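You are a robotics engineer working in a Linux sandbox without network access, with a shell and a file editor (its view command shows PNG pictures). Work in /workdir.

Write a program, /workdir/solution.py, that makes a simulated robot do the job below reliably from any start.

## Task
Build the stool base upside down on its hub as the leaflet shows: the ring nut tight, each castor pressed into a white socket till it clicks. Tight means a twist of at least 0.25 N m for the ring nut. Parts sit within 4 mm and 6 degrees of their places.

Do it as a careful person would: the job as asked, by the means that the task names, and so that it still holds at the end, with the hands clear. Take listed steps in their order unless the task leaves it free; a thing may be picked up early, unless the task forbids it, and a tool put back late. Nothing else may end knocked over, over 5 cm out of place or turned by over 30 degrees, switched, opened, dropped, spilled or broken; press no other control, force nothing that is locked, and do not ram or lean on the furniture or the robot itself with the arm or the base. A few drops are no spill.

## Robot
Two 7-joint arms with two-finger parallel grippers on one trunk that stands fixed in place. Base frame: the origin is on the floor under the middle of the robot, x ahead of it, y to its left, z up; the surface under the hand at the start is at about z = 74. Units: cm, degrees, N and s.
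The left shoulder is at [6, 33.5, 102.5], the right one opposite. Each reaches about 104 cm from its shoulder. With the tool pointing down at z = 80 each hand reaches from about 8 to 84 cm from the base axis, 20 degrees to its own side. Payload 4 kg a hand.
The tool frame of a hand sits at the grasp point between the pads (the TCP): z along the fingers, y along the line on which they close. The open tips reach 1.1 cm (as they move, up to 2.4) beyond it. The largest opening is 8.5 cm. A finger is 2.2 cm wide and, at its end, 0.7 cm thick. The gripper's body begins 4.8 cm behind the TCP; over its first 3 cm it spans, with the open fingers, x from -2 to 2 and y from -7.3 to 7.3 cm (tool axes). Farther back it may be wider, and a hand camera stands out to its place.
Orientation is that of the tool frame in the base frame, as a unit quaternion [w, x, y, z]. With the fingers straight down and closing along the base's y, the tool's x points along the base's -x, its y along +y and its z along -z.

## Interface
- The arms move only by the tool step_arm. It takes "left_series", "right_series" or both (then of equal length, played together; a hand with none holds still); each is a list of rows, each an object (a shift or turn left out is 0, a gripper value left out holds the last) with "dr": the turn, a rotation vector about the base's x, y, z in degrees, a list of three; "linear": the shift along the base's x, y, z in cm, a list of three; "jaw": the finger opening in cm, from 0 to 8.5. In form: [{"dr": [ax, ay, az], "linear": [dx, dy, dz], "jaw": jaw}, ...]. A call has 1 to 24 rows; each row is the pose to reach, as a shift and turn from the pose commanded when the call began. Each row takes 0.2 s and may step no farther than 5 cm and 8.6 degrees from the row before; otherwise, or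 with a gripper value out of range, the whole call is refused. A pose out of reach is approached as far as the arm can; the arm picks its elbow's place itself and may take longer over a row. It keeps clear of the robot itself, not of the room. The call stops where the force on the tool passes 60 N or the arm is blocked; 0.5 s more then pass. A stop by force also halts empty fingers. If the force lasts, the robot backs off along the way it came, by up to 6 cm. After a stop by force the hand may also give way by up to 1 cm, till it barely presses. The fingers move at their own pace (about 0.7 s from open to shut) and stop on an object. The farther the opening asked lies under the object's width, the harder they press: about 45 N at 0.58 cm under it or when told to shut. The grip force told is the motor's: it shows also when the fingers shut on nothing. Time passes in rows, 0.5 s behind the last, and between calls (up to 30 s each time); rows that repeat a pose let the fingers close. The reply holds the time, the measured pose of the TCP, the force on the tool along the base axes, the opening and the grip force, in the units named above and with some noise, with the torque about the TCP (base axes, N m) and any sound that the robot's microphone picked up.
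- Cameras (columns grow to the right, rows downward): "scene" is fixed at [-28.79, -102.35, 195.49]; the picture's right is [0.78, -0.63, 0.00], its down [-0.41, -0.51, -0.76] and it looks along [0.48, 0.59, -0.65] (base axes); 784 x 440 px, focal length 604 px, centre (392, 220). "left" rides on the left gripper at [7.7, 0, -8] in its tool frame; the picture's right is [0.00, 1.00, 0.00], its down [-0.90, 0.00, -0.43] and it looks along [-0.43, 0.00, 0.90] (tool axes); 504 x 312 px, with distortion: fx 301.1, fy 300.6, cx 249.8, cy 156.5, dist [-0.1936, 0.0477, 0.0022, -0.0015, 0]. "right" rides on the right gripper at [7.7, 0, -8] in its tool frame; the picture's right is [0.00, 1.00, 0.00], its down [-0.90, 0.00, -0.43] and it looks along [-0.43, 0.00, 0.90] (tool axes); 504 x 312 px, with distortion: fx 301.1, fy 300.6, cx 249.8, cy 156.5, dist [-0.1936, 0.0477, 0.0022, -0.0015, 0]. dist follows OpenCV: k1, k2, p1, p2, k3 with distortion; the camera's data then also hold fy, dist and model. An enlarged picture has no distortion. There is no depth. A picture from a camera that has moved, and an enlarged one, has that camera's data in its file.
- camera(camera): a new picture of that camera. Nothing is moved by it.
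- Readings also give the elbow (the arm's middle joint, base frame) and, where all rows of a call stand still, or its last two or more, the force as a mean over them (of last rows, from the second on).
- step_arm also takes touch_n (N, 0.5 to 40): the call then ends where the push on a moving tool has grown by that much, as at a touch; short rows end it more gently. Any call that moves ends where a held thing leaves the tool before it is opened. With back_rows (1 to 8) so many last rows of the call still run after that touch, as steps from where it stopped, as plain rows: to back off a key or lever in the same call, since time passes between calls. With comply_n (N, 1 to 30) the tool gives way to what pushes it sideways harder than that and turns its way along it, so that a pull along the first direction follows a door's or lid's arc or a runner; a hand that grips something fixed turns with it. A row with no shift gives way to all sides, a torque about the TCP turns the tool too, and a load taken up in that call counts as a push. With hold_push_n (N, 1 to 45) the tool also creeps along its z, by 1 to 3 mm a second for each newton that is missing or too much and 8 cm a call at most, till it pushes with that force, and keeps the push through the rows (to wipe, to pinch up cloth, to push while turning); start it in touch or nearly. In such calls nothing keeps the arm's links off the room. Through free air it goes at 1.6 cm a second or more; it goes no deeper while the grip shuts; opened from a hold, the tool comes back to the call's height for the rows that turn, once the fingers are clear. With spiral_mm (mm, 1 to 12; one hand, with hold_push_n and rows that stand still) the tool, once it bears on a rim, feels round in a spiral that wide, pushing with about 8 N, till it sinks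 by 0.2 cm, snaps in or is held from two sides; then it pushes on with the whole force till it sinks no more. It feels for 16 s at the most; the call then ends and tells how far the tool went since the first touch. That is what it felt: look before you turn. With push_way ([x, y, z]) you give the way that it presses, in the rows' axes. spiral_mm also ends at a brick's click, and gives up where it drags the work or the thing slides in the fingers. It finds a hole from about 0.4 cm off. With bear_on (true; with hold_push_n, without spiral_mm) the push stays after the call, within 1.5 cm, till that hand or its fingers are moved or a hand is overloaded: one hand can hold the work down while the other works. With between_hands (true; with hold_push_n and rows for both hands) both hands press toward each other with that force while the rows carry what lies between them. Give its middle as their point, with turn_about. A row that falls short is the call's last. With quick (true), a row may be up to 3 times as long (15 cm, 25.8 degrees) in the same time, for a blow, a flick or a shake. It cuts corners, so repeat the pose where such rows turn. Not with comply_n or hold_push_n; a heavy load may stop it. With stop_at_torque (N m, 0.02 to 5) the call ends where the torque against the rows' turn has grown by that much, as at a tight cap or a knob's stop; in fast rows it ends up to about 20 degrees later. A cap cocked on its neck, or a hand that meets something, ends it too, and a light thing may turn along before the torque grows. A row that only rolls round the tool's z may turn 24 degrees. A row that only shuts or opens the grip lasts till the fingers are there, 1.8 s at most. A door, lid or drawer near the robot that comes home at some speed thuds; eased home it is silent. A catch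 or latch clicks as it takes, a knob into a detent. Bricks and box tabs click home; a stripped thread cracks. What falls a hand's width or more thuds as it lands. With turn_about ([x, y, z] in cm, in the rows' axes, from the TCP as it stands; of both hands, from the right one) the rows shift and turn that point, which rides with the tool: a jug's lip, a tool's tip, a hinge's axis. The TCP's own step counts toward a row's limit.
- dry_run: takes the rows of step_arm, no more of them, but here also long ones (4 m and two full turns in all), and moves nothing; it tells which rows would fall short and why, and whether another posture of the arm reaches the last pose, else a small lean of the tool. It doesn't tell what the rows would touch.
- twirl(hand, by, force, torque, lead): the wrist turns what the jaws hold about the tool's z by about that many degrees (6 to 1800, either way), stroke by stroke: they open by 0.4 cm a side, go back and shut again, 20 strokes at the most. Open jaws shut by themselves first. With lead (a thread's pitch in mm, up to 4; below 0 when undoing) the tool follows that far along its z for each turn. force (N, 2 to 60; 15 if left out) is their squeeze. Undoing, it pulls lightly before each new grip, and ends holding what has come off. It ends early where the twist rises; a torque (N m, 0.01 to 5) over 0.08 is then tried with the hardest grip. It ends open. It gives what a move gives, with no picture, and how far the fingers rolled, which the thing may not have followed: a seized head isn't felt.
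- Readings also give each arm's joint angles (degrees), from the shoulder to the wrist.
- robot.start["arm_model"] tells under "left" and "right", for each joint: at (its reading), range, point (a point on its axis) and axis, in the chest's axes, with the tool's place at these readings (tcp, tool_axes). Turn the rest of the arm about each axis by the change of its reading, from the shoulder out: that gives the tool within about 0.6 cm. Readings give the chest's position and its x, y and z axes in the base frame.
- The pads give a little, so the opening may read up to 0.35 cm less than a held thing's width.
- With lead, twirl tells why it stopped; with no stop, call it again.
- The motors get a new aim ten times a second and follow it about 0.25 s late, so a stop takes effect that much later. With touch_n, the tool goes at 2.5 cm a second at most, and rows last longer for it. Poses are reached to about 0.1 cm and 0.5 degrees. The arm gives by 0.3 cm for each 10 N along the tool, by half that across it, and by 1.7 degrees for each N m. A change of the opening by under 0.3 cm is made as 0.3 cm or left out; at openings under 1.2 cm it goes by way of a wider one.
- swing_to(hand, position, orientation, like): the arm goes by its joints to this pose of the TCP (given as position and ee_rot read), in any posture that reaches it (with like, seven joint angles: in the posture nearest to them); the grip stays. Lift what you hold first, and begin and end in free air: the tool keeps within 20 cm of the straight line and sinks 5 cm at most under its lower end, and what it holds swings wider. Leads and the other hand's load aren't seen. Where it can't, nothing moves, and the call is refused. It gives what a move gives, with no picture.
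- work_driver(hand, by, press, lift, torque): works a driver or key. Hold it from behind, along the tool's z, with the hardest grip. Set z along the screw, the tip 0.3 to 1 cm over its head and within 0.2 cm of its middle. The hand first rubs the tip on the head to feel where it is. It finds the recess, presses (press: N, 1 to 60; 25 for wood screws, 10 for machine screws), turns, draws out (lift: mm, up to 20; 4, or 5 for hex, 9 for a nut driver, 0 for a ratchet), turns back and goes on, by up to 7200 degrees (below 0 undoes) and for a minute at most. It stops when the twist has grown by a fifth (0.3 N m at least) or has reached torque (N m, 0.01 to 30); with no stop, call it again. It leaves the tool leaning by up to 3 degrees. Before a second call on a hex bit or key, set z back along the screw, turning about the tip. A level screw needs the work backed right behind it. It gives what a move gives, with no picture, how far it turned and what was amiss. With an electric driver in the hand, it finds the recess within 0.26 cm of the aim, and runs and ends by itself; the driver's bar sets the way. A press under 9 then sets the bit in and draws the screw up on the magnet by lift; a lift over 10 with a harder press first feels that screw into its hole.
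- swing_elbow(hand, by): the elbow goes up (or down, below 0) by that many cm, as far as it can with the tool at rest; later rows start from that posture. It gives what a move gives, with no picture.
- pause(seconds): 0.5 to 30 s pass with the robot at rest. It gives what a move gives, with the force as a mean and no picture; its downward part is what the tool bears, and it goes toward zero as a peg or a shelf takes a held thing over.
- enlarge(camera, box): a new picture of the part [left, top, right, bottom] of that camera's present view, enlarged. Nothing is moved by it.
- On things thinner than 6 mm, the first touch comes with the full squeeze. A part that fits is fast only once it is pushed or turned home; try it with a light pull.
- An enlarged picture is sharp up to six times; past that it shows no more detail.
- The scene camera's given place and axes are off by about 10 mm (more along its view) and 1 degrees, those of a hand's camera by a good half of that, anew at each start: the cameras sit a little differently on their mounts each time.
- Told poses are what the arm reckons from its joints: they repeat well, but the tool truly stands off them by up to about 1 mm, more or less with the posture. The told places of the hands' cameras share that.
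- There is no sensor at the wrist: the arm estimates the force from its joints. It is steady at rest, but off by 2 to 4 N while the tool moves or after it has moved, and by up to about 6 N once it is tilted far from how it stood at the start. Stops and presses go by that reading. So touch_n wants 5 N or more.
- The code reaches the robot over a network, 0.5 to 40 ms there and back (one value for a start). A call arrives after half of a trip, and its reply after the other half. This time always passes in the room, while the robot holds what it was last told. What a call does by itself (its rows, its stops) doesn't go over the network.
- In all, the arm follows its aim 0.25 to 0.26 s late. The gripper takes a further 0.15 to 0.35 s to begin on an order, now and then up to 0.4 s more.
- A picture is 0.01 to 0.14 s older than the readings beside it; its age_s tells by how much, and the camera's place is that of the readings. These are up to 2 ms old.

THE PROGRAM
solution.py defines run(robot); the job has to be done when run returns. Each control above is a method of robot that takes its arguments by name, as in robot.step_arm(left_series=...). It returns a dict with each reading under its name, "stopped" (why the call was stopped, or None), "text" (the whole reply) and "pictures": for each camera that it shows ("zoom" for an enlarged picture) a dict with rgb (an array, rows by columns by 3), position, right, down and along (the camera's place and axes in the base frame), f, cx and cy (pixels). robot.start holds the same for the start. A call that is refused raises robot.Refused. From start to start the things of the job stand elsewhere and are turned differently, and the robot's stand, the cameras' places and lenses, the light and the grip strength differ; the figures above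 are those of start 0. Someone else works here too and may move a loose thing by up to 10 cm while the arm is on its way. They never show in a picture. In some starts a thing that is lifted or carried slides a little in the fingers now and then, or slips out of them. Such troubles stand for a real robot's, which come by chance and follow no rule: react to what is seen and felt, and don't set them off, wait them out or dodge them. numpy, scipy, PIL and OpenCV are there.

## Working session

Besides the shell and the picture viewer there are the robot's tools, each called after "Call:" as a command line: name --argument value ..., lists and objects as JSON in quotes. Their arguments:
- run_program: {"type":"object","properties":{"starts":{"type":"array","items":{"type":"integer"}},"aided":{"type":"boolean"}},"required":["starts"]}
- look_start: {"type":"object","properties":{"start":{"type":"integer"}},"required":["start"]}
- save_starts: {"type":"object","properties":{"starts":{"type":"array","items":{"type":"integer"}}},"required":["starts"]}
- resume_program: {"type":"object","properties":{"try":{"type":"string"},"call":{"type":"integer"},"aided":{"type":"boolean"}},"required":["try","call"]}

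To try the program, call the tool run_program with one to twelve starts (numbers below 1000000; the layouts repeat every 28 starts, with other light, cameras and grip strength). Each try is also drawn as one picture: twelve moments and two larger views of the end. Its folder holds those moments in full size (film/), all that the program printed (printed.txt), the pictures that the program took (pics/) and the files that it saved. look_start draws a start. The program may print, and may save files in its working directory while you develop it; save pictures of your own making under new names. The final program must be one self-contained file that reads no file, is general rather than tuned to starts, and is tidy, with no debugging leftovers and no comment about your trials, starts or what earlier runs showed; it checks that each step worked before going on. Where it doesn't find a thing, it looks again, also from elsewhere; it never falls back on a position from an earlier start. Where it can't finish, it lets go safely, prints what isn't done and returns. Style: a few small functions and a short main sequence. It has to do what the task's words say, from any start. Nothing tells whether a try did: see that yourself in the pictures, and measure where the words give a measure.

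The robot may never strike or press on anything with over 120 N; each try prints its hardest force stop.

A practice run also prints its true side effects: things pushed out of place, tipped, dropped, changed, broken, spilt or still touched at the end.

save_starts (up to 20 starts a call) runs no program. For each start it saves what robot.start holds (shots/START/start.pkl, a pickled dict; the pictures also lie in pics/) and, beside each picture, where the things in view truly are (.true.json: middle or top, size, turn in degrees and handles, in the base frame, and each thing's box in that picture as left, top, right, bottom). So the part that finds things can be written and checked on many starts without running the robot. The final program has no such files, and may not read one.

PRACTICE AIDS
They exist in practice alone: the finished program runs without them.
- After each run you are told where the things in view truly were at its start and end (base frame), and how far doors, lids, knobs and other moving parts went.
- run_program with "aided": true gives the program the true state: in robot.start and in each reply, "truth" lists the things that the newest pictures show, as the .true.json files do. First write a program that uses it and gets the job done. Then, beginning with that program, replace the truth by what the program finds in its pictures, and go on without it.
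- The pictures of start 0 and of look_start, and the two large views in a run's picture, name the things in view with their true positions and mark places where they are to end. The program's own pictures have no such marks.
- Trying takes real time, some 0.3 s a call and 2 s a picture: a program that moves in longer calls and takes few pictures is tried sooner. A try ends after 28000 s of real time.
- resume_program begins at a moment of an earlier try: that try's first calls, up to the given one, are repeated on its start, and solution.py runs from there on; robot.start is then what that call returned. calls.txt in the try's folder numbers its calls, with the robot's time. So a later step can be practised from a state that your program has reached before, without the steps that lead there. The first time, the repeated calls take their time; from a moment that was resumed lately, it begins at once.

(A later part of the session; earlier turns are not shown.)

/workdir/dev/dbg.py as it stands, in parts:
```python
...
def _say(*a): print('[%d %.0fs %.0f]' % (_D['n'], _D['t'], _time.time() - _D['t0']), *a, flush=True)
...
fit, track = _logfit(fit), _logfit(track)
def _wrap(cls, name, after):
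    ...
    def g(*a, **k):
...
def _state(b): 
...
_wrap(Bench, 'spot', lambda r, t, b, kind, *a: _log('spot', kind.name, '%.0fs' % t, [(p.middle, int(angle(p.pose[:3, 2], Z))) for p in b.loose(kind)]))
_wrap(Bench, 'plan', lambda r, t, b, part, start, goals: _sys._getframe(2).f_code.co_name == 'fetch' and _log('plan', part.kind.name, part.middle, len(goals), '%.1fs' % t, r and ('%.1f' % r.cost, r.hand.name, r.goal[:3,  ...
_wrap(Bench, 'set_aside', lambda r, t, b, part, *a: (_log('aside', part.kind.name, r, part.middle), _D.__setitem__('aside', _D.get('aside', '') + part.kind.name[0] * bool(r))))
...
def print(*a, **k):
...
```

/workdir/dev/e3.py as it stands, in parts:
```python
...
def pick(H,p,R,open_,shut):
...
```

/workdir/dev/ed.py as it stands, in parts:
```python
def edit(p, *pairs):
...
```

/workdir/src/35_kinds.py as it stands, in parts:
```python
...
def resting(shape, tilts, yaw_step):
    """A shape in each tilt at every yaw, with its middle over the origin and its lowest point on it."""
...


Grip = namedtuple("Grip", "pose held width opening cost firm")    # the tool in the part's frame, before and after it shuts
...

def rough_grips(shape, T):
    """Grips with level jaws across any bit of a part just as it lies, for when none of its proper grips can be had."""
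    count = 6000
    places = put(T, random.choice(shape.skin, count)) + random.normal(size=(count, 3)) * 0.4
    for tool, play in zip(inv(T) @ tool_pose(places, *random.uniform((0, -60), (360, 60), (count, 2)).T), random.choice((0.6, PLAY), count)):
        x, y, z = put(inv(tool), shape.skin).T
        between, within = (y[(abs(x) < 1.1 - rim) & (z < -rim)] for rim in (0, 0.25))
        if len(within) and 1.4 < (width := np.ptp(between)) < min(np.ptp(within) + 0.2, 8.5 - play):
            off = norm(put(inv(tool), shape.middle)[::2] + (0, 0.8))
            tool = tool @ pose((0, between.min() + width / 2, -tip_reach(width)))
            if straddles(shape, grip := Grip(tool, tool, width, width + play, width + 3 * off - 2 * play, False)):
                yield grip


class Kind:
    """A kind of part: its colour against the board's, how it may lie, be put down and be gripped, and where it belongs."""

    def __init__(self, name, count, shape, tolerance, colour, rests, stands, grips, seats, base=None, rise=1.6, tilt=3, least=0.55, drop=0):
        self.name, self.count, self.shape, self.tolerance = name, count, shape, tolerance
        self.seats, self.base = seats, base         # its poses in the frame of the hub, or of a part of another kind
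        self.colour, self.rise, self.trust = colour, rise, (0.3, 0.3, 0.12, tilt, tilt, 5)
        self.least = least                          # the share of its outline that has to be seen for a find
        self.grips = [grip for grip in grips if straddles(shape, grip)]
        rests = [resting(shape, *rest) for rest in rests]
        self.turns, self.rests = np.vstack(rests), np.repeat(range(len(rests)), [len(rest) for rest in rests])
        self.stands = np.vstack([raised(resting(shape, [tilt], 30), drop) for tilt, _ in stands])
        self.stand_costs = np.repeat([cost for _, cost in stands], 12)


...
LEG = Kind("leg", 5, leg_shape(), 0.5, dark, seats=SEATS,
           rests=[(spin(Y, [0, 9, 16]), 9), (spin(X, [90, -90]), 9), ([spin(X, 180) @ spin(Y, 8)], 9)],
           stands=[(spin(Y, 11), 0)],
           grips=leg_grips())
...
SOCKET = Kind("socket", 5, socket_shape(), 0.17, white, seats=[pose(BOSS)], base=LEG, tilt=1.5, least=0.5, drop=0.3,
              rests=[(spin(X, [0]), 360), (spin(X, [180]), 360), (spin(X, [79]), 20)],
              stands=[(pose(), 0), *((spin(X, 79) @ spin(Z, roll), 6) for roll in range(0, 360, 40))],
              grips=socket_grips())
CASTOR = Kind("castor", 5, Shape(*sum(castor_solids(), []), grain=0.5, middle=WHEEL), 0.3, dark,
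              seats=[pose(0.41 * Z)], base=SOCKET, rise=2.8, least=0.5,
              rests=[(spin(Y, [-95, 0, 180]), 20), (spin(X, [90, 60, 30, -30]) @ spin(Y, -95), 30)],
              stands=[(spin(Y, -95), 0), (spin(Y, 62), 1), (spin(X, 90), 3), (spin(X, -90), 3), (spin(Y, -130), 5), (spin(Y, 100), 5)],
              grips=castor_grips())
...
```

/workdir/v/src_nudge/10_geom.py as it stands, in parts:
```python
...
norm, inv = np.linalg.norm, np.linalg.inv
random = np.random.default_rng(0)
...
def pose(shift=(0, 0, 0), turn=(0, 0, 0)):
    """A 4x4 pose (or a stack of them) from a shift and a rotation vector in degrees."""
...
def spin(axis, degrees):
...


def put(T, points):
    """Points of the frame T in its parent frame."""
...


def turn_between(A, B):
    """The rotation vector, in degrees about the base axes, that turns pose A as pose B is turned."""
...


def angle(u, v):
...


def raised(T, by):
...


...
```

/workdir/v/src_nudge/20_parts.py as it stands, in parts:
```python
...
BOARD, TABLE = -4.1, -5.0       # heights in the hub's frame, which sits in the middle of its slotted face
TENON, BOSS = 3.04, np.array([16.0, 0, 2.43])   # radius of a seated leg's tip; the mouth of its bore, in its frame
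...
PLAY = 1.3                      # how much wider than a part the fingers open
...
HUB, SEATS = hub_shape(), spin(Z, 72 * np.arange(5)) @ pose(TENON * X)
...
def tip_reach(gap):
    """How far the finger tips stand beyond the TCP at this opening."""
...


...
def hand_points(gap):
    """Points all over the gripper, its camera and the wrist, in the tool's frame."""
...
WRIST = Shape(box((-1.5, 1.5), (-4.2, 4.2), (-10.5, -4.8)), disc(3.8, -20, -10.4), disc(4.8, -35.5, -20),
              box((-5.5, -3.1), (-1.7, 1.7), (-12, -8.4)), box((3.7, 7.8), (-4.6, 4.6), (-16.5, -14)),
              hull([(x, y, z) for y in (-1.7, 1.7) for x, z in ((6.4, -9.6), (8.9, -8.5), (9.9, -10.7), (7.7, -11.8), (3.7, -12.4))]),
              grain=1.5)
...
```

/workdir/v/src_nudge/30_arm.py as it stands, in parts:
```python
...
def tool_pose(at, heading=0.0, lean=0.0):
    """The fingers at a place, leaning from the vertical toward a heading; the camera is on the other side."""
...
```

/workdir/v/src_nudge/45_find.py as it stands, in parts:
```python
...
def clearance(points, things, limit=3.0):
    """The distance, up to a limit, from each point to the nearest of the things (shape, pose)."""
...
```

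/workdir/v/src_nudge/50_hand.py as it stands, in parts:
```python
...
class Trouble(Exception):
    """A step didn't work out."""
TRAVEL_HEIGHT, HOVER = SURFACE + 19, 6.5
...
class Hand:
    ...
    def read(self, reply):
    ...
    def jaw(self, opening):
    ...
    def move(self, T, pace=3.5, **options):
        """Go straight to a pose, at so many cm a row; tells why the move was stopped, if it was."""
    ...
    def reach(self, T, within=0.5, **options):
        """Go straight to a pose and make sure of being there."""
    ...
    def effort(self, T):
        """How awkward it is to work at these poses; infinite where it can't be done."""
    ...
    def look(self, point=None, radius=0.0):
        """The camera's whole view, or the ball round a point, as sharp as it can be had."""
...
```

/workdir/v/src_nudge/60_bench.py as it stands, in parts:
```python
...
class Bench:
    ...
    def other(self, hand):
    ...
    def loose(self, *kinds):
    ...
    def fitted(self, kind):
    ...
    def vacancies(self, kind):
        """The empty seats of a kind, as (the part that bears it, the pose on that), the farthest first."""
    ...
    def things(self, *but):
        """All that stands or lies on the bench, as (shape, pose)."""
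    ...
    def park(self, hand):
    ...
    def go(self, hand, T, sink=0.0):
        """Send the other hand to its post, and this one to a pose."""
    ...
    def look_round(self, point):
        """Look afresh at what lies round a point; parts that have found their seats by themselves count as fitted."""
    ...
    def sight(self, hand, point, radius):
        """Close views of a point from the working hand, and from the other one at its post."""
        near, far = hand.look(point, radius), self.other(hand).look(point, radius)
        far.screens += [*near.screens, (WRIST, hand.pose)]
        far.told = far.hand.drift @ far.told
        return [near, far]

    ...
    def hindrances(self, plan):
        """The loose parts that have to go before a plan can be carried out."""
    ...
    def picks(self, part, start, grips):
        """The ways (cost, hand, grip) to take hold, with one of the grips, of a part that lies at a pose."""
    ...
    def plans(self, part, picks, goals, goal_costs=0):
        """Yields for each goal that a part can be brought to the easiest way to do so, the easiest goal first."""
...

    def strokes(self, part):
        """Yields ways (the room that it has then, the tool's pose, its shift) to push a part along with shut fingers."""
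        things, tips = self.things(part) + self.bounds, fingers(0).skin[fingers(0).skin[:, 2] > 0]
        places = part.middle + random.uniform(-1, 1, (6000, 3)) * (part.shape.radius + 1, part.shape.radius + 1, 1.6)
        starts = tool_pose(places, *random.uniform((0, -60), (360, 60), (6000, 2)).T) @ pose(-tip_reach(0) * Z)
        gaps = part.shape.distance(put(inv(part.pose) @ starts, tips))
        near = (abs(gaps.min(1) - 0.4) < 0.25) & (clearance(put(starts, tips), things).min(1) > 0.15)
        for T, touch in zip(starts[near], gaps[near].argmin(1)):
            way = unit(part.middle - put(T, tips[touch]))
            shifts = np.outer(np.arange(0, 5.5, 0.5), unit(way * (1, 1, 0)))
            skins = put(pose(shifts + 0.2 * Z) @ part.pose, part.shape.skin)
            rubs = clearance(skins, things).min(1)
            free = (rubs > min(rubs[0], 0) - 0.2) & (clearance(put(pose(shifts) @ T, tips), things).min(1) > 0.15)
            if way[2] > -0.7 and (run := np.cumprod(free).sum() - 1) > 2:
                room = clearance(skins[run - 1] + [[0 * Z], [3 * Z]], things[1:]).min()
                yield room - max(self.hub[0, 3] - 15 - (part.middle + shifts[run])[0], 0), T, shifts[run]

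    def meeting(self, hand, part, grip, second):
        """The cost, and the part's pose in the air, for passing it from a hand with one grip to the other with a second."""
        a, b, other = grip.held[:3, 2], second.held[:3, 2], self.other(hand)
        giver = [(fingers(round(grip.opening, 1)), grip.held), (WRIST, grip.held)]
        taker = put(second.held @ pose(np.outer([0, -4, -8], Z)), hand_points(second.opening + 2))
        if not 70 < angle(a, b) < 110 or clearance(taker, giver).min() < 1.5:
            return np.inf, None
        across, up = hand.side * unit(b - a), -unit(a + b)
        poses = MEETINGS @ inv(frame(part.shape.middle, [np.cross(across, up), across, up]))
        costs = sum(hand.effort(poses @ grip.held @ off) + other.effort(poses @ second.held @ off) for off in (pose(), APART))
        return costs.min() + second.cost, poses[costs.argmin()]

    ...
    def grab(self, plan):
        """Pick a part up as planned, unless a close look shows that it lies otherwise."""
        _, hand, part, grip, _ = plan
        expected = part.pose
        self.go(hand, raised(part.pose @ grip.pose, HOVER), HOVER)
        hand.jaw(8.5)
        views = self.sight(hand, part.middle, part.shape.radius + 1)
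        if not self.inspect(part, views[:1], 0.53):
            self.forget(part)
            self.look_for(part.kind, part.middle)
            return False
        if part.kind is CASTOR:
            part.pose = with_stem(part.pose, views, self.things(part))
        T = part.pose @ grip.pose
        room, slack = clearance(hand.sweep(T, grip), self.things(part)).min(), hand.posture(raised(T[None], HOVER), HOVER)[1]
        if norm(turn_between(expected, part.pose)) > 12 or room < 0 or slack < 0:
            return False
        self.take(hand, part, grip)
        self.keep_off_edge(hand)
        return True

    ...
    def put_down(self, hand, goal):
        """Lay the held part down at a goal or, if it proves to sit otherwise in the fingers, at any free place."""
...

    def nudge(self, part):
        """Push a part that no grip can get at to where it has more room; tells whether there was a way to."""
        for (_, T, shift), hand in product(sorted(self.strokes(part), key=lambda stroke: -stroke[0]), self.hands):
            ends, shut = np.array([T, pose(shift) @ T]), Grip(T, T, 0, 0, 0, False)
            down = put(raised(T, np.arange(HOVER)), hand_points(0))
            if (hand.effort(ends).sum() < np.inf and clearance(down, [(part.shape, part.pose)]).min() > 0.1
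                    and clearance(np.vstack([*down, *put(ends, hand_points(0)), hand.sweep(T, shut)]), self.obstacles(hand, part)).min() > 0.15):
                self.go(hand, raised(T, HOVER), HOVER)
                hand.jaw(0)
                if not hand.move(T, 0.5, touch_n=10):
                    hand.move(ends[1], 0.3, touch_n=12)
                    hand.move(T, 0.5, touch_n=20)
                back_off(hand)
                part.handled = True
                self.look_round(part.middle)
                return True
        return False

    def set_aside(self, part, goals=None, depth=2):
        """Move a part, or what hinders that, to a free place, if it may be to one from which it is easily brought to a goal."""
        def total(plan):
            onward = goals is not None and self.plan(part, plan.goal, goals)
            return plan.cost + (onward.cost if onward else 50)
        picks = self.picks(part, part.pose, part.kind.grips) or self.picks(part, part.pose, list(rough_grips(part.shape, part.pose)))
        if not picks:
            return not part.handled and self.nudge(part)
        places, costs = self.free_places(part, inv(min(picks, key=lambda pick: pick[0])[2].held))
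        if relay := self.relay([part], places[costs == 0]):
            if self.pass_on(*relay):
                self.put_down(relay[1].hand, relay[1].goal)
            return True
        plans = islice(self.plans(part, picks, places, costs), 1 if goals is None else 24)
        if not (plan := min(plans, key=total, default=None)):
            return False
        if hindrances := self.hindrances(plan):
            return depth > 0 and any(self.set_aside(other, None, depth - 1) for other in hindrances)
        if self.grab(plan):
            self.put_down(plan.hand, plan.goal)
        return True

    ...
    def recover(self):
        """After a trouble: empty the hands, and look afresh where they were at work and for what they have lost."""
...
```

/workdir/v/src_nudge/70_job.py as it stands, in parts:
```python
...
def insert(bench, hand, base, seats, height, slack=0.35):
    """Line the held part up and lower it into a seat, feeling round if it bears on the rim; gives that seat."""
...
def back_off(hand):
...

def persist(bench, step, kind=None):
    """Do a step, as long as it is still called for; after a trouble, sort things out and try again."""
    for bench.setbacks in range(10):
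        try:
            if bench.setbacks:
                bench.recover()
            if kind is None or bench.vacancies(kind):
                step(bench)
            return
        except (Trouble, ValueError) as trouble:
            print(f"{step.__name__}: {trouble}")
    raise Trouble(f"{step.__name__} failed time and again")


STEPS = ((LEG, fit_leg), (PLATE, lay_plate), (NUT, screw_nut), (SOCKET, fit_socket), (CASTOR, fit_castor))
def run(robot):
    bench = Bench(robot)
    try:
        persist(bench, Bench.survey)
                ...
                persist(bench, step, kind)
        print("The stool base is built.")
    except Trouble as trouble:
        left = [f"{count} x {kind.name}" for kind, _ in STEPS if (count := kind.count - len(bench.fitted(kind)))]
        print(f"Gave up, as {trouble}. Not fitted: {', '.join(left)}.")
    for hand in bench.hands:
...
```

```bash
cd /workdir; python3 - <<'EOF'
import sys; sys.path.insert(0,'dev')
from ed import edit
edit('src/35_kinds.py',
(("def rough_grips(shape, T):","class Kind:"), '''def rough_grips(shape, T, things, tries=6000):
    """Grips with level jaws across any bit of a part just as it lies among things, for when no proper grip can be had."""
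    places = put(T, random.choice(shape.skin, tries)) + random.normal(size=(tries, 3)) * 0.4
    tools = inv(T) @ tool_pose(places, *random.uniform((0, -60), (360, 60), (tries, 2)).T)
    for tool, play in zip(tools, random.choice((0.6, PLAY), tries)):
        x, y, z = put(inv(tool), shape.skin).T
        between, well_within = (y[(abs(x) < 1.1 - rim) & (z < -rim)] for rim in (0, 0.25))
        if len(well_within) and 1.4 < (width := np.ptp(between)) < min(np.ptp(well_within) + 0.2, 8.5 - play):
            off_middle = norm(put(inv(tool), shape.middle)[::2] + (0, 0.8))
            tool = tool @ pose((0, between.min() + width / 2, -tip_reach(width)))
            if clearance(put(T @ tool, hand_points(width + play)), [(shape, T), *things]).min() > 0.1:
                yield Grip(tool, tool, width, width + play, width + 3 * off_middle - 2 * play, False)


'''))
edit('src/60_bench.py',
(("    def strokes(self, part):","    def meeting("),""),
(("    def nudge(self, part):","    def set_aside("),""),
("            return not part.handled and self.nudge(part)\n","            return False\n"),
("""        picks = self.picks(part, part.pose, part.kind.grips) or self.picks(part, part.pose, list(rough_grips(part.shape, part.pose)))
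""","""        picks = (self.picks(part, part.pose, part.kind.grips)
                 or self.picks(part, part.pose, list(rough_grips(part.shape, part.pose, self.things(*self.loose())))))
"""),
("""        near, far = hand.look(point, radius), self.other(hand).look(point, radius)
        far.screens += [*near.screens, (WRIST, hand.pose)]
        far.told = far.hand.drift @ far.told
""","""        near, far = hand.look(point, radius), self.other(hand).watch(point, radius)
        far.screens += [*near.screens, (WRIST, hand.pose)]
"""))
s=open('src/50_hand.py').read()
s=s.rstrip('\n')+'''

    def watch(self, point, radius):
        """A look from the post."""
        view = self.look(point, radius)
        view.told = self.drift @ view.told
        return view


'''
open('src/50_hand.py','w').write(s)
edit('src/70_job.py',
("def persist(bench, step, kind=None):", '''def ease_back(bench, leg):
    """Draw a leg that rides on a cheek of its cradle back into line by shutting the fingers where it should be."""
    outer = [grip for grip in LEG.grips if grip.firm and grip.pose[0, 3] > 8 and grip.opening == grip.width + PLAY]
    _, hand, grip = min(bench.picks(leg, leg.pose, outer), key=lambda pick: pick[0])
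    bench.go(hand, raised(leg.pose @ grip.pose, HOVER), HOVER)
    hand.jaw(grip.opening + 2)
    hand.reach(leg.pose @ grip.pose, pace=0.5, touch_n=12)
    hand.jaw(0)
    hand.jaw(grip.opening + 2)
    back_off(hand)


def check_legs(bench):
    """Make sure that all legs still rest in their cradles."""
    for hand in bench.hands:
        bench.park(hand)
    views = [hand.watch(bench.hub[:3, 3], 20) for hand in bench.hands]
    for leg in bench.fitted(LEG):
        leg.pose = min(bench.hub @ SEATS, key=lambda seat: norm(seat - leg.pose))
        seen, support = track(LEG.shape, leg.pose, views, bench.things(leg), (0.1, 0.4, 0.3, 1, 2, 3), leg.pose)
        if support > 0.4 and abs(put(inv(leg.pose) @ seen, BOSS)[1]) > 0.7:
            ease_back(bench, leg)
            raise Trouble("a leg had left its cradle")


def persist(bench, step, kind=None):'''),
("""        print("The stool base is built.")
""","""        persist(bench, check_legs)
        print("The stool base is built.")
"""),
("""Not fitted: {', '.join(left)}.")""","""Not fitted: {', '.join(left) or 'a leg that has left its cradle'}.")"""))
EOF
cat > dev/x_hook.py <<'EOF'


# ======== dev experiment: parts pushed under the legs, a leg on a cheek
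_wrap(Bench, 'way_out', lambda r, t, b, part, *a: r.any() and _say('  way_out', part.kind.name, r))
_take0 = Bench.take
def _take1(s, hand, p, grip):
    try: _take0(s, hand, p, grip)
    finally:
        if not any(grip is g for g in p.kind.grips): _say('  rough', p.kind.name, 'width %.2f open %.2f gap %.2f cost %.1f' % (grip.width, grip.opening, hand.gap, grip.cost), 'lean %.0f' % angle(hand.pose[:3, 2], -Z))
Bench.take = _take1
_rng = np.random.default_rng(int(_time.time()))
def _hide(b, kind, stem):
    for _ in range(200):
        k, side, r = _rng.integers(5), _rng.choice((-1, 1)), _rng.uniform(13, 15.5) if stem or kind is SOCKET else _rng.uniform(10, 14)
        F = b.hub @ spin(Z, 72 * k) @ pose((r, 0, BOARD)) @ spin(Z, 90 * side)      # x away from the leg
        tilt = spin(Y, -95) if kind is CASTOR else spin(X, 79)
        R = resting(kind.shape, [tilt], 360)[0]
        yaw = _rng.uniform(0, 360)
        if stem:
            d = put(R, -1.9 * Z); yaw = 180 - np.degrees(np.arctan2(d[1], d[0])) + _rng.uniform(-15, 15)
        off = 7 if stem else 5.5 if kind is CASTOR else 4.5
        goals = F @ pose(off * X) @ spin(Z, yaw) @ raised(R, 0.05)
        goals = goals[None] if kind is CASTOR else goals @ spin(Z, np.arange(0, 360, 40))
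        if clearance(put(goals[0], kind.shape.skin), b.things()[1:]).min() < 0.7: continue
        back, end = (4.2, 6.0) if kind is CASTOR else (3, _rng.uniform(2.2, 3.6))
        if kind is CASTOR and not stem: end = 6.2
        ends = F @ tool_pose([(off + back, 0, 0.8), (end, 0, 0.8)], 180, 12) @ pose(-tip_reach(0) * Z)
        pusher = min(b.hands, key=lambda h: h.effort(ends).sum())
        if pusher.effort(ends).sum() == np.inf or clearance(put(np.vstack([ends, raised(ends, 4)]), hand_points(0)), b.things()).min() < 0.1: continue
        for part in b.loose(kind):
            plan = next(b.plans(part, b.picks(part, part.pose, kind.grips), goals), None)
            if plan and not b.hindrances(plan): break
        else: continue
        if not b.grab(plan): continue
        b.put_down(plan.hand, plan.goal)
        b.go(pusher, raised(ends[0], HOVER), HOVER); pusher.jaw(0)
        if not pusher.move(ends[0], 0.5, touch_n=10): pusher.move(ends[1], 0.3, touch_n=6)
        pusher.move(ends[0], 1); back_off(pusher)
        b.parts.remove(part); where = put(F, 2 * X); _say('HID', kind.name, 'stem' if stem else '', 'leg', k, side, '%.1f' % r, where)
        before = list(b.parts)
        b.look_round(where)
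        new = [p for p in b.parts if p not in before]
        if not new:
            _say('  not found at once'); b.look_round(put(F, -3 * X)); new = [p for p in b.parts if p not in before]
        if not new: return _say('  NOT FOUND')
        _say('  found', put(inv(F), new[0].middle))
        for _ in range(4):
            near = [p for p in b.loose(kind) if norm(p.middle - where) < 7 and not p.handled]
            if not near: return _say('  none near')
            try:
                r = b.set_aside(near[0]); _say('  aside', r, near[0].handled, near[0].middle)
                if near[0].handled or not r: return
            except Trouble as t: _say('  trouble', t); b.recover()
        return
    _say('no way to hide', kind.name)
def _offs(b):
    for hand in b.hands: b.park(hand)
    views = [hand.watch(b.hub[:3, 3], 20) for hand in b.hands]; out = []
    for leg in b.fitted(LEG):
        seat = min(b.hub @ SEATS, key=lambda seat: norm(seat - leg.pose))
        seen, support = track(LEG.shape, seat, views, b.things(leg), (0.1, 0.4, 0.3, 1, 2, 3), seat)
        out.append('%.0f:%s %.2f' % (turn_between(b.hub, seat)[2], (put(inv(seat) @ seen, BOSS) - BOSS)[1:], support))
    _say('legs', *out); _state(b)
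def _ride(b):
    leg = b.fitted(LEG)[_rng.integers(5)]; side = _rng.choice((-1, 1))
    _, hand, grip = min(b.picks(leg, leg.pose, [g for g in LEG.grips if g.firm and g.pose[0, 3] > 8 and g.opening == g.width + PLAY]), key=lambda p: p[0])
    b.go(hand, raised(leg.pose @ grip.pose, HOVER), HOVER); hand.jaw(grip.opening); hand.reach(leg.pose @ grip.pose, pace=0.5, touch_n=12); hand.jaw(0)
    up = leg.pose @ spin(Y, -6); hand.move(up @ grip.held, 0.1, touch_n=25); _say('  up', hand.force)
    hand.move(leg.pose @ spin(Z, 5.5 * side) @ spin(Y, -6) @ grip.held, 0.1, touch_n=25); _say('RIDE', turn_between(b.hub, leg.pose)[2].round(), side, hand.force)
    hand.jaw(grip.opening + 2); back_off(hand)
def _run(robot):
    b = Bench(robot); persist(b, Bench.survey)
    for kind, step in STEPS[:3]:
        while b.vacancies(kind): persist(b, step, kind)
    _offs(b)
    for kind, stem in ((CASTOR, True), (CASTOR, False), (CASTOR, True), (SOCKET, False), (SOCKET, False), (SOCKET, False)):
        try: _hide(b, kind, stem)
        except Trouble as t: _say('trouble in hide', t); b.recover()
    _offs(b)
    _ride(b); _offs(b)
    persist(b, check_legs); _offs(b)
EOF
bash build.sh dev/dbg.py dev/x_hook.py; diff <(cat src_043/*.py) <(cat src/*.py)
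```

```text
ok 4.2s
437,440c437,441
< def rough_grips(shape, T):
<     """Grips with level jaws across a part just as it lies, for when none of its proper grips can be had."""
<     for heading, lean, bite, play in product(range(0, 360, 15), range(-60, 61, 10), (0.3, 1), (PLAY, 0.7)):
<         tool = inv(T) @ tool_pose(put(T, shape.middle), heading, lean)
---
> def rough_grips(shape, T, things, tries=6000):
>     """Grips with level jaws across any bit of a part just as it lies among things, for when no proper grip can be had."""
>     places = put(T, random.choice(shape.skin, tries)) + random.normal(size=(tries, 3)) * 0.4
>     tools = inv(T) @ tool_pose(places, *random.uniform((0, -60), (360, 60), (tries, 2)).T)
>     for tool, play in zip(tools, random.choice((0.6, PLAY), tries)):
442,446c443,448
<         between = y[(abs(x) < 1.1) & (z < bite)]
<         if len(between) and (width := np.ptp(between)) + play < 8.5:
<             tool = tool @ pose((0, between.min() + width / 2, bite - tip_reach(width)))
<             if straddles(shape, grip := Grip(tool, tool, width, width + play, width - 3 * bite - 2 * play, False)):
<                 yield grip
---
>         between, well_within = (y[(abs(x) < 1.1 - rim) & (z < -rim)] for rim in (0, 0.25))
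>         if len(well_within) and 1.4 < (width := np.ptp(between)) < min(np.ptp(well_within) + 0.2, 8.5 - play):
>             off_middle = norm(put(inv(tool), shape.middle)[::2] + (0, 0.8))
>             tool = tool @ pose((0, between.min() + width / 2, -tip_reach(width)))
>             if clearance(put(T @ tool, hand_points(width + play)), [(shape, T), *things]).min() > 0.1:
>                 yield Grip(tool, tool, width, width + play, width + 3 * off_middle - 2 * play, False)
1107a1110,1115
>     def watch(self, point, radius):
>         """A look from the post."""
>         view = self.look(point, radius)
>         view.told = self.drift @ view.told
>         return view
> 
1284c1292
<         near, far = hand.look(point, radius), self.other(hand).look(point, radius)
---
>         near, far = hand.look(point, radius), self.other(hand).watch(point, radius)
1286d1293
<         far.told = far.hand.drift @ far.told
1420a1428,1441
>     def way_out(self, part, hand_skin):
>         """The level shift that best brings a part, and the hand that grips it, out from under the stool, if it lies there."""
>         stool, lift = [(other.shape, other.pose) for other in self.parts if other.fitted], np.outer(np.arange(0.5, HOVER, 0.5), Z)
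>         points = put(part.pose, part.shape.skin)
>         if clearance(points + lift[:, None], stool).min() > -0.1:
>             return np.zeros(3)
>         points = np.vstack([points, hand_skin[::2]])
> 
>         def rubbing(shift):
>             path = points + np.vstack([np.linspace(0.1 * Z, shift, 8), shift + lift])[:, None]
>             firm, loose = (0.4 - clearance(path, things, 0.4).min(1) for things in (self.things(*self.loose())[1:], self.things(part)[1:]))
>             return np.sum(firm ** 2 + 0.1 * loose ** 2) + 0.01 * norm(shift)
>         return min(put(spin(Z, np.arange(0, 360, 15)), np.outer(np.arange(1, 8), X)).reshape(-1, 3), key=rubbing)
> 
1452a1474,1476
>         if (shift := self.way_out(part, put(T, hand_points(hand.gap)))).any():
>             hand.move(pose(shift) @ T, 0.5, touch_n=15)
>             T = hand.pose
1543c1567,1568
<         picks = self.picks(part, part.pose, part.kind.grips) or self.picks(part, part.pose, list(rough_grips(part.shape, part.pose)))
---
>         picks = (self.picks(part, part.pose, part.kind.grips)
>                  or self.picks(part, part.pose, list(rough_grips(part.shape, part.pose, self.things(*self.loose())))))
1755a1781,1805
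> def ease_back(bench, leg):
>     """Draw a leg that rides on a cheek of its cradle back into line by shutting the fingers where it should be."""
>     outer = [grip for grip in LEG.grips if grip.firm and grip.pose[0, 3] > 8 and grip.opening == grip.width + PLAY]
>     _, hand, grip = min(bench.picks(leg, leg.pose, outer), key=lambda pick: pick[0])
>     bench.go(hand, raised(leg.pose @ grip.pose, HOVER), HOVER)
>     hand.jaw(grip.opening + 2)
>     hand.reach(leg.pose @ grip.pose, pace=0.5, touch_n=12)
>     hand.jaw(0)
>     hand.jaw(grip.opening + 2)
>     back_off(hand)
> 
> 
> def check_legs(bench):
>     """Make sure that all legs still rest in their cradles."""
>     for hand in bench.hands:
>         bench.park(hand)
>     views = [hand.watch(bench.hub[:3, 3], 20) for hand in bench.hands]
>     for leg in bench.fitted(LEG):
>         leg.pose = min(bench.hub @ SEATS, key=lambda seat: norm(seat - leg.pose))
>         seen, support = track(LEG.shape, leg.pose, views, bench.things(leg), (0.1, 0.4, 0.3, 1, 2, 3), leg.pose)
>         if support > 0.4 and abs(put(inv(leg.pose) @ seen, BOSS)[1]) > 0.7:
>             ease_back(bench, leg)
>             raise Trouble("a leg had left its cradle")
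> 
> 
1779a1830
>         persist(bench, check_legs)
1783c1834
<         print(f"Gave up, as {trouble}. Not fitted: {', '.join(left)}.")
---
>         print(f"Gave up, as {trouble}. Not fitted: {', '.join(left) or 'a leg that has left its cradle'}.")
```

Call:
run_program --starts '[0,1,3,4]'

```text
start 0: the program ran to its end; ended at 1770 s after 1153 calls; force stops 0; side effects: none; picture: runs/044_start0/film.png
truly, at the start (base frame, cm): stool leg middle [50.0, 33.4, 76.8], turned 82.0 degrees; white socket middle [69.7, -15.7, 76.1], turned -155.0 degrees; stool leg middle [56.3, 39.8, 77.8], turned 90.0 degrees; white socket middle [75.4, -22.8, 76.1], turned 99.0 degrees; stool leg middle [62.4, 39.8, 77.8], turned 90.0 degrees; white socket middle [71.6, -29.5, 76.1], turned 0.0 degrees; stool leg middle [76.3, 36.5, 76.8], turned 156.0 degrees; white socket middle [74.6, -41.0, 75.2], turned 146.0 degrees; stool leg middle [84.2, -9.0, 76.8], turned -50.0 degrees; white socket middle [78.0, -31.8, 76.1], turned 65.0 degrees; clamp plate middle [54.5, -17.8, 75.4], turned -90.0 degrees; stool castor middle [53.2, -44.0, 76.0], turned 79.0 degrees; stool castor middle [53.2, -21.2, 77.9], turned -116.0 degrees; stool castor middle [67.2, -10.5, 76.9], turned 118.0 degrees; stool castor middle [58.8, -28.2, 78.4], turned 0.0 degrees; stool castor middle [66.5, -30.5, 77.0], turned 87.0 degrees
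truly, at the end (base frame, cm): stool leg middle [71.2, 18.2, 78.4], turned 72.0 degrees; white socket middle [56.7, -2.8, 75.8], turned 36.0 degrees; stool leg middle [57.9, 0.3, 78.4], turned -146.0 degrees; white socket middle [70.9, 21.3, 75.8], turned 9.0 degrees; stool leg middle [58.2, 14.1, 78.4], turned 143.0 degrees; white socket middle [71.6, -29.5, 76.1], turned 0.0 degrees; stool leg middle [79.4, 6.8, 78.4], turned -1.0 degrees; white socket middle [74.6, -41.0, 75.2], turned 146.0 degrees; stool leg middle [71.0, -4.3, 78.4], turned -74.0 degrees; white socket middle [56.6, -0.3, 76.0], turned -5.0 degrees; clamp plate middle [67.6, 7.0, 79.4], turned 154.0 degrees; stool castor middle [58.6, 26.6, 76.9], turned 84.0 degrees; stool castor middle [53.1, 8.1, 76.9], turned -126.0 degrees; stool castor middle [67.2, -10.5, 76.9], turned 118.0 degrees; stool castor middle [58.8, -28.2, 78.4], turned 0.0 degrees; stool castor middle [53.2, 38.3, 76.9], turned -113.0 degrees
[100 185s 198] survey [67.49  7.   79.03] r[0. 0. 0.] [1, 1, 5, 5, 5] drift [ 0.02 -0.07  0.06] [-0.05  0.11 -0.09]
[564 780s 1243] legs 72:[-0.38 -0.04] 0.87 -144:[-0.36 -0.07] 0.90 144:[-0.33 -0.09] 0.84 -72:[-0.43 -0.05] 0.86 0:[-0.38 -0.06] 0.87
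[606 851s 1334] HID castor stem leg 2 -1 13.9 [57.44 16.76 74.93]
[625 880s 1372]   found [3.28 0.12 2.08]
[638 904s 1402]   way_out castor [1.5 2.6 0. ]
[654 926s 1440]   aside True True [58.55 28.01 76.98]
[693 981s 1516] HID castor  leg 2 -1 13.6 [57.65 16.61 74.93]
[712 1010s 1552]   found [ 3.83 -0.14  2.07]
[721 1025s 1570]   aside True False [58.89 17.97 77.05]
[735 1050s 1599]   way_out castor [1.   1.73 0.  ]
[751 1071s 1632]   aside True True [52.43  7.   76.95]
[798 1166s 1746] HID castor stem leg 1 1 14.6 [70.09 21.51 74.93]
[817 1194s 1780]   found [ 3.37 -0.17  2.11]
[830 1216s 1806]   way_out castor [-4.33  2.5   0.  ]
[850 1259s 1869]   aside True True [52.47 37.02 76.95]
[891 1321s 1948] HID socket  leg 3 1 13.3 [57.93 -2.43 74.93]
[910 1349s 1983]   not found at once
[928 1382s 2024]   NOT FOUND
[965 1462s 2135] HID socket  leg 3 1 14.8 [56.72 -3.31 74.93]
[984 1490s 2170]   not found at once
[1002 1524s 2207]   NOT FOUND
[1039 1602s 2300] HID socket  leg 1 1 13.9 [69.88 20.85 74.93]
[1058 1629s 2334]   found [ 1.23 -0.6   1.11]
[1058 1629s 2340]   aside False False [70.8  21.18 76.04]
[1069 1648s 2360] legs 72:[-0.37 -0.06] 0.84 -144:[-0.41 -0.03] 0.85 144:[ 0.42 -0.1 ] 0.87 -72:[-0.38 -0.1 ] 0.87 0:[-0.36 -0.09] 0.88
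[1075 1668s 2386]   up [ 0.4  0.9 -6.1]
[1076 1670s 2396] RIDE 72.0 1 [ 1.8 -1.4 -6.2]
[1091 1686s 2418] legs 72:[1.32 0.71] 0.85 -144:[ 0.29 -0.03] 0.87 144:[0.41 0.07] 0.86 -72:[ 0.18 -0.07] 0.88 0:[ 0.34 -0.06] 0.87
[1109 1711s] check_legs: a leg had left its cradle
[1151 1770s 2517] legs 72:[ 0.03 -0.05] 0.84 -144:[-0.38 -0.07] 0.87 144:[-0.34 -0.09] 0.86 -72:[-0.4  -0.08] 0.87 0:[-0.37 -0.08] 0.87
[1151 1770s 2517] end [1, 1, 5, 0, 0] aside lcccccc presses None

start 1: the program ran to its end; ended at 1917 s after 1199 calls; force stops 0; side effects: none; picture: runs/044_start1/film.png
truly, at the start (base frame, cm): stool leg middle [50.2, 44.8, 77.8], turned 90.0 degrees; white socket middle [78.6, -13.6, 76.1], turned -70.0 degrees; stool leg middle [56.3, 44.8, 77.8], turned 90.0 degrees; white socket middle [71.6, -15.7, 76.1], turned 69.0 degrees; stool leg middle [62.4, 44.8, 77.8], turned 90.0 degrees; white socket middle [83.1, -13.5, 76.1], turned -175.0 degrees; stool leg middle [84.5, 25.9, 76.8], turned -90.0 degrees; white socket middle [77.7, -37.4, 75.2], turned 62.0 degrees; stool leg middle [78.1, 47.1, 76.8], turned 30.0 degrees; white socket middle [76.5, -32.4, 76.1], turned 171.0 degrees; clamp plate middle [53.0, -14.5, 75.4], turned -8.0 degrees; stool castor middle [45.5, -35.7, 76.0], turned 44.0 degrees; stool castor middle [60.1, -25.9, 76.9], turned -13.0 degrees; stool castor middle [62.3, -2.9, 76.9], turned -70.0 degrees; stool castor middle [68.7, -22.5, 76.9], turned -94.0 degrees; stool castor middle [65.1, -37.0, 76.0], turned -124.0 degrees
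truly, at the end (base frame, cm): stool leg middle [71.0, 23.3, 78.4], turned 73.0 degrees; white socket middle [57.1, 3.0, 75.8], turned -166.0 degrees; stool leg middle [57.9, 18.9, 78.4], turned 145.0 degrees; white socket middle [70.9, 25.9, 75.8], turned -81.0 degrees; stool leg middle [58.0, 5.1, 78.4], turned -144.0 degrees; white socket middle [83.1, -13.5, 76.1], turned -175.0 degrees; stool leg middle [71.3, 0.9, 78.4], turned -71.0 degrees; white socket middle [83.4, -36.7, 74.9], turned -94.0 degrees; stool leg middle [79.2, 12.0, 78.4], turned -1.0 degrees; white socket middle [76.5, -32.4, 76.1], turned 171.0 degrees; clamp plate middle [67.5, 12.1, 79.4], turned -166.0 degrees; stool castor middle [53.8, 12.0, 76.9], turned -174.0 degrees; stool castor middle [60.1, -25.9, 76.9], turned -13.0 degrees; stool castor middle [59.2, 34.2, 76.9], turned -127.0 degrees; stool castor middle [67.4, 34.1, 76.2], turned -129.0 degrees; stool castor middle [65.1, -37.0, 76.0], turned -124.0 degrees
lay_plate: the right hand  in row 3 (right hand): the held thing left the tool; 
[417 532s] lay_plate: the right hand  in row 4 (right hand): the held thing left the tool; 
[440 576s 753] look_for plate [ 59.96 -14.49  91.38]
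[565 817s 1234] legs 144:[-0.03 -0.09] 0.87 -144:[-0.06 -0.12] 0.83 72:[ 0.   -0.05] 0.84 0:[-0.08 -0.07] 0.86 -72:[-0.13 -0.08] 0.85
[604 874s 1309] HID castor stem leg 3 -1 15.4 [53.87  4.57 74.93]
[624 907s 1350]   found [ 4.35 -0.15  2.16]
[634 926s 1372]   aside True False [52.45  6.44 77.1 ]
[648 943s 1394]   way_out castor [-1.5  2.6  0. ]
[664 976s 1446]   aside True True [52.48 12.02 76.98]
[715 1076s 1565] HID castor  leg 2 -1 13.6 [57.65 21.6  74.93]
[734 1106s 1603]   found [ 3.71 -0.3   1.95]
[743 1127s 1625]   aside True False [58.96 22.78 77.03]
[757 1143s 1647]   way_out castor [2.   3.46 0.  ]
[773 1165s 1682]   aside True True [58.5  32.98 77.07]
[818 1244s 1780] HID castor stem leg 2 -1 13.8 [57.51 21.7  74.93]
[837 1274s 1821]   found [3.24 0.12 1.98]
[846 1292s 1841]   aside True False [58.22 22.85 77.06]
[856 1309s 1861]   aside True False [58.17 22.82 77.1 ]
[870 1326s 1883]   way_out castor [2.83 2.83 0.  ]
[873 1333s 1894]   trouble the left hand was stopped: stopped in row 5 (left hand): the held thing left the tool; the commanded pose is now the measured one
[895 1378s 1941] look_for castor [62.04 26.86 85.82]
[896 1384s 1945]   none near
[925 1448s 2031] trouble in hide the right arm's swing was stopped: stopped (right hand): the held thing left the tool; the commanded pose is now the measured one
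[947 1490s 2074] look_for socket [ 76.04 -35.99  93.55]
[985 1554s 2160] HID socket  leg 3 1 14.3 [57.09  1.96 74.93]
[1004 1583s 2194]   not found at once
[1023 1621s 2236]   NOT FOUND
[1061 1696s 2332] HID socket  leg 1 1 13.6 [69.78 25.5  74.93]
[1080 1722s 2368]   not found at once
[1099 1762s 2412]   NOT FOUND
[1110 1775s 2427] legs 144:[ 0.38 -0.09] 0.82 -144:[-0.06 -0.12] 0.80 72:[ 0.01 -0.04] 0.83 0:[-0.06 -0.08] 0.86 -72:[-0.12 -0.09] 0.85
[1116 1798s 2456]   up [-1.7  2.  -7.3]
[1117 1800s 2464] RIDE 0.0 -1 [-3.8  5.2 -7.8]
[1133 1821s 2490] legs 144:[-0.22 -0.08] 0.86 -144:[-0.39 -0.11] 0.83 72:[-0.32  0.06] 0.83 0:[-1.19  0.68] 0.87 -72:[-0.43  0.02] 0.84
[1151 1849s] check_legs: a leg had left its cradle
[1196 1916s 2598] legs 144:[ 0.18 -0.09] 0.84 -144:[ 0.11 -0.1 ] 0.84 72:[ 0.33 -0.03] 0.86 0:[-0.08 -0.05] 0.88 -72:[ 0.35 -0.06] 0.87
[1196 1916s 2598] end [1, 1, 5, 0, 0] aside cccccc presses None

start 3: the program ran to its end; ended at 1876 s after 1140 calls; force stops 0; side effects: none; picture: runs/044_start3/film.png
truly, at the start (base frame, cm): stool leg middle [50.2, 34.8, 77.8], turned 90.0 degrees; white socket middle [67.7, -22.4, 76.1], turned -1.0 degrees; stool leg middle [56.3, 34.8, 77.8], turned 90.0 degrees; white socket middle [73.2, -22.2, 76.1], turned 102.0 degrees; stool leg middle [62.4, 34.8, 77.8], turned 90.0 degrees; white socket middle [68.7, -27.1, 76.1], turned -97.0 degrees; stool leg middle [81.0, 14.3, 76.8], turned -135.0 degrees; white socket middle [79.5, -41.6, 76.1], turned -6.0 degrees; stool leg middle [73.8, 35.4, 77.8], turned 76.0 degrees; white socket middle [63.6, -15.9, 76.1], turned -63.0 degrees; clamp plate middle [54.5, -22.8, 75.4], turned -90.0 degrees; stool castor middle [61.4, -9.5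, 76.9], turned -12.0 degrees; stool castor middle [56.3, -32.0, 77.8], turned -63.0 degrees; stool castor middle [67.2, -46.5, 76.0], turned -171.0 degrees; stool castor middle [81.2, -33.2, 76.9], turned 58.0 degrees; stool castor middle [64.8, -35.5, 76.9], turned -29.0 degrees
truly, at the end (base frame, cm): stool leg middle [57.9, 8.8, 78.4], turned 146.0 degrees; white socket middle [71.4, 16.1, 75.8], turned -144.0 degrees; stool leg middle [71.2, 13.3, 78.4], turned 72.0 degrees; white socket middle [73.2, -22.2, 76.1], turned 102.0 degrees; stool leg middle [58.1, -5.0, 78.4], turned -143.0 degrees; white socket middle [73.3, 17.0, 75.8], turned 158.0 degrees; stool leg middle [79.4, 2.2, 78.4], turned 1.0 degrees; white socket middle [79.5, -41.6, 76.1], turned -6.0 degrees; stool leg middle [71.1, -9.2, 78.4], turned -73.0 degrees; white socket middle [57.5, 10.6, 75.8], turned -14.0 degrees; clamp plate middle [67.6, 2.1, 79.4], turned -140.0 degrees; stool castor middle [61.4, -9.5, 76.9], turned -12.0 degrees; stool castor middle [56.3, -32.0, 77.8], turned -63.0 degrees; stool castor middle [57.8, 21.8, 76.9], turned 56.0 degrees; stool castor middle [52.5, -21.9, 76.9], turned -2.0 degrees; stool castor middle [53.8, 1.9, 76.9], turned -174.0 degrees
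[102 220s 238] survey [67.49  2.01 79.01] r[0.  0.  0.2] [1, 1, 5, 5, 5] drift [-0.08 -0.08 -0.11] [0.17 0.05 0.14]
[494 732s 1135] legs 144:[-0.37 -0.12] 0.86 72:[-0.39 -0.09] 0.89 -72:[-0.38 -0.03] 0.88 -144:[-0.39 -0.09] 0.86 0:[-0.4  -0.08] 0.86
[536 794s 1213] HID castor stem leg 2 -1 14.6 [56.79 12.19 74.91]
[555 823s 1253]   found [ 3.18 -0.02  2.11]
[564 844s 1274]   aside True False [57.56 13.15 77.03]
[578 869s 1306]   way_out castor [3.46 2.   0.  ]
[595 898s 1356]   aside True True [52.54  1.95 76.96]
[640 972s 1447] HID castor  leg 2 -1 10.7 [60.01  9.87 74.91]
[659 1001s 1484]   found [3.37 0.14 2.11]
[673 1030s 1519]   way_out castor [2.   3.46 0.  ]
[689 1063s 1570]   aside True True [58.41 22.94 76.98]
[739 1144s 1668] HID castor stem leg 2 -1 13.1 [58.05 11.28 74.91]
[758 1174s 1716]   not found at once
[776 1220s 1772]   NOT FOUND
[816 1315s 1887] HID socket  leg 1 1 14.8 [70.12 16.75 74.91]
[835 1342s 1928]   found [ 1.54 -0.66  1.08]
[847 1370s 1955]   trouble the fingers met something over the socket
[883 1440s 2047]   way_out socket [-1.93 -0.52  0.  ]
[886 1446s 2053]   rough socket width 2.24 open 3.54 gap 3.60 cost 5.9 lean 36
[886 1446s 2053]   trouble the socket wasn't caught
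[909 1498s 2114]   none near
[948 1560s 2198] HID socket  leg 2 -1 13.7 [57.58 11.62 74.91]
[967 1590s 2247]   found [15.   -7.88  1.07]
[967 1590s 2247]   none near
[1004 1678s 2367] HID socket  leg 1 1 14.4 [70.   16.37 74.91]
[1023 1704s 2410]   not found at once
[1041 1752s 2464]   NOT FOUND
[1052 1770s 2482] legs 144:[ 0.39 -0.1 ] 0.85 72:[-0.41 -0.07] 0.86 -72:[-0.36 -0.02] 0.88 -144:[-0.39 -0.06] 0.88 0:[-0.39 -0.07] 0.85
[1058 1784s 2503]   up [-0.7  3.2 -6.3]
[1059 1787s 2513] RIDE -72.0 -1 [-1.   5.2 -7.7]
[1074 1797s 2530] legs 144:[ 0.02 -0.09] 0.86 72:[-0.39 -0.06] 0.87 -72:[-1.08  0.74] 0.84 -144:[-0.43  0.05] 0.87 0:[-0.35  0.05] 0.84
[1092 1818s] check_legs: a leg had left its cradle
[1137 1876s 2627] legs 144:[ 0.41 -0.09] 0.84 72:[-0.04 -0.08] 0.86 -72:[-0.19 -0.02] 0.87 -144:[ 0.25 -0.06] 0.87 0:[ 0.17 -0.06] 0.87
[1137 1876s 2627] end [1, 1, 5, 0, 0] aside ccc presses None

start 4: the program ran to its end; ended at 1809 s after 1136 calls; force stops 0; side effects: none; picture: runs/044_start4/film.png
truly, at the start (base frame, cm): stool leg middle [47.7, 30.6, 77.4], turned 66.0 degrees; white socket middle [78.2, -33.4, 76.1], turned -119.0 degrees; stool leg middle [56.3, 29.8, 77.8], turned 90.0 degrees; white socket middle [76.5, -25.5, 76.1], turned 34.0 degrees; stool leg middle [63.6, 24.1, 76.8], turned -103.0 degrees; white socket middle [84.2, -27.4, 76.1], turned -139.0 degrees; stool leg middle [84.7, 21.2, 76.8], turned 72.0 degrees; white socket middle [77.8, -44.5, 76.1], turned -10.0 degrees; stool leg middle [74.6, 29.8, 77.8], turned 90.0 degrees; white socket middle [83.0, -46.1, 76.1], turned -156.0 degrees; clamp plate middle [54.5, -27.8, 75.4], turned -90.0 degrees; stool castor middle [51.8, -52.4, 77.2], turned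 -170.0 degrees; stool castor middle [46.4, -51.5, 76.0], turned 48.0 degrees; stool castor middle [66.3, -51.0, 76.1], turned -122.0 degrees; stool castor middle [58.8, -38.2, 78.4], turned 0.0 degrees; stool castor middle [45.9, -37.8, 76.0], turned -111.0 degrees
truly, at the end (base frame, cm): stool leg middle [58.1, -10.1, 78.4], turned -143.0 degrees; white socket middle [57.5, -11.6, 75.8], turned 150.0 degrees; stool leg middle [57.9, 3.8, 78.4], turned 146.0 degrees; white socket middle [76.5, -25.5, 76.1], turned 34.0 degrees; stool leg middle [79.4, -2.8, 78.4], turned 1.0 degrees; white socket middle [84.2, -27.4, 76.1], turned -139.0 degrees; stool leg middle [71.0, 8.3, 78.4], turned 73.0 degrees; white socket middle [69.9, -16.3, 75.8], turned -177.0 degrees; stool leg middle [71.0, -14.1, 78.4], turned -73.0 degrees; white socket middle [72.0, -18.5, 75.8], turned 63.0 degrees; clamp plate middle [67.6, -3.0, 79.4], turned -95.0 degrees; stool castor middle [51.8, -52.4, 77.2], turned -170.0 degrees; stool castor middle [46.4, -51.5, 76.0], turned 48.0 degrees; stool castor middle [53.9, -3.1, 76.9], turned -176.0 degrees; stool castor middle [58.8, -38.2, 78.4], turned 0.0 degrees; stool castor middle [59.7, 18.6, 76.9], turned -144.0 degrees
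[102 222s 248] survey [67.48 -3.06 79.  ] r[ 0.   0.  -0.2] [1, 1, 5, 5, 5] drift [ 0.08 -0.03 -0.03] [-0.07  0.12  0.05]
[286 433s 554] look_for leg [74.54 29.73 77.97]
[358 511s] fit_leg: the left arm's swing  (left hand): the held thing left the tool; 
[381 548s 707] look_for leg [74.33 10.51 92.67]
[565 813s 1245] legs 144:[-0.39 -0.04] 0.84 -144:[-0.45 -0.04] 0.89 0:[-0.42 -0.07] 0.87 -72:[-0.42 -0.03] 0.87 72:[-0.36 -0.06] 0.85
[607 889s 1349] HID castor stem leg 2 -1 14.6 [56.84  7.2  74.9 ]
[626 919s 1387]   found [ 3.26 -0.03  2.04]
[635 940s 1409]   aside True False [57.6   8.24 77.  ]
[649 965s 1439]   way_out castor [1.5 2.6 0. ]
[666 993s 1487]   aside True True [52.56 -3.08 76.97]
[711 1074s 1587] HID castor  leg 2 -1 10.7 [60.05  4.85 74.9 ]
[730 1103s 1625]   found [3.08 1.07 2.11]
[743 1125s 1655]   way_out castor [1.5 2.6 0. ]
[759 1147s 1693]   aside True True [58.56 17.98 77.01]
[798 1219s 1787] HID castor stem leg 2 -1 13.1 [58.1   6.28 74.9 ]
[817 1249s 1826]   found [ 3.26 -0.04  2.12]
[830 1272s 1854]   way_out castor [2.83 2.83 0.  ]
[847 1302s 1899]   aside True True [52.5  -3.02 77.02]
[887 1387s 1997] HID socket  leg 4 -1 15.4 [ 70.28 -18.29  74.9 ]
[906 1414s 2031]   not found at once
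[926 1453s 2072]   NOT FOUND
[963 1532s 2175] HID socket  leg 4 -1 13.2 [ 69.61 -16.21  74.9 ]
[982 1559s 2210]   found [ 11.28 -21.13   1.74]
[982 1559s 2210]   none near
[1019 1642s 2321] HID socket  leg 3 1 14.4 [ 56.98 -13.11  74.9 ]
[1038 1672s 2357]   found [12.35  8.71  1.08]
[1038 1672s 2357]   none near
[1049 1683s 2371] legs 144:[ 0.32 -0.09] 0.86 -144:[-0.44 -0.07] 0.89 0:[-0.38 -0.1 ] 0.87 -72:[ 0.41 -0.05] 0.90 72:[-0.37 -0.09] 0.86
[1055 1703s 2398]   up [-1.8  2.5 -5.6]
[1056 1706s 2407] RIDE -72.0 -1 [-0.4  4.  -8.8]
[1072 1724s 2432] legs 144:[-0.22 -0.05] 0.87 -144:[-0.48  0.06] 0.86 0:[-0.33 -0.01] 0.88 -72:[-1.28  0.71] 0.84 72:[-0.35 -0.06] 0.87
[1090 1750s] check_legs: a leg had left its cradle
[1133 1809s 2536] legs 144:[ 0.32 -0.04] 0.84 -144:[ 0.32 -0.07] 0.85 0:[ 0.39 -0.06] 0.85 -72:[-0.24 -0.04] 0.88 72:[ 0.25 -0.06] 0.85
[1133 1809s 2536] end [1, 1, 5, 0, 0] aside cccc presses None
```

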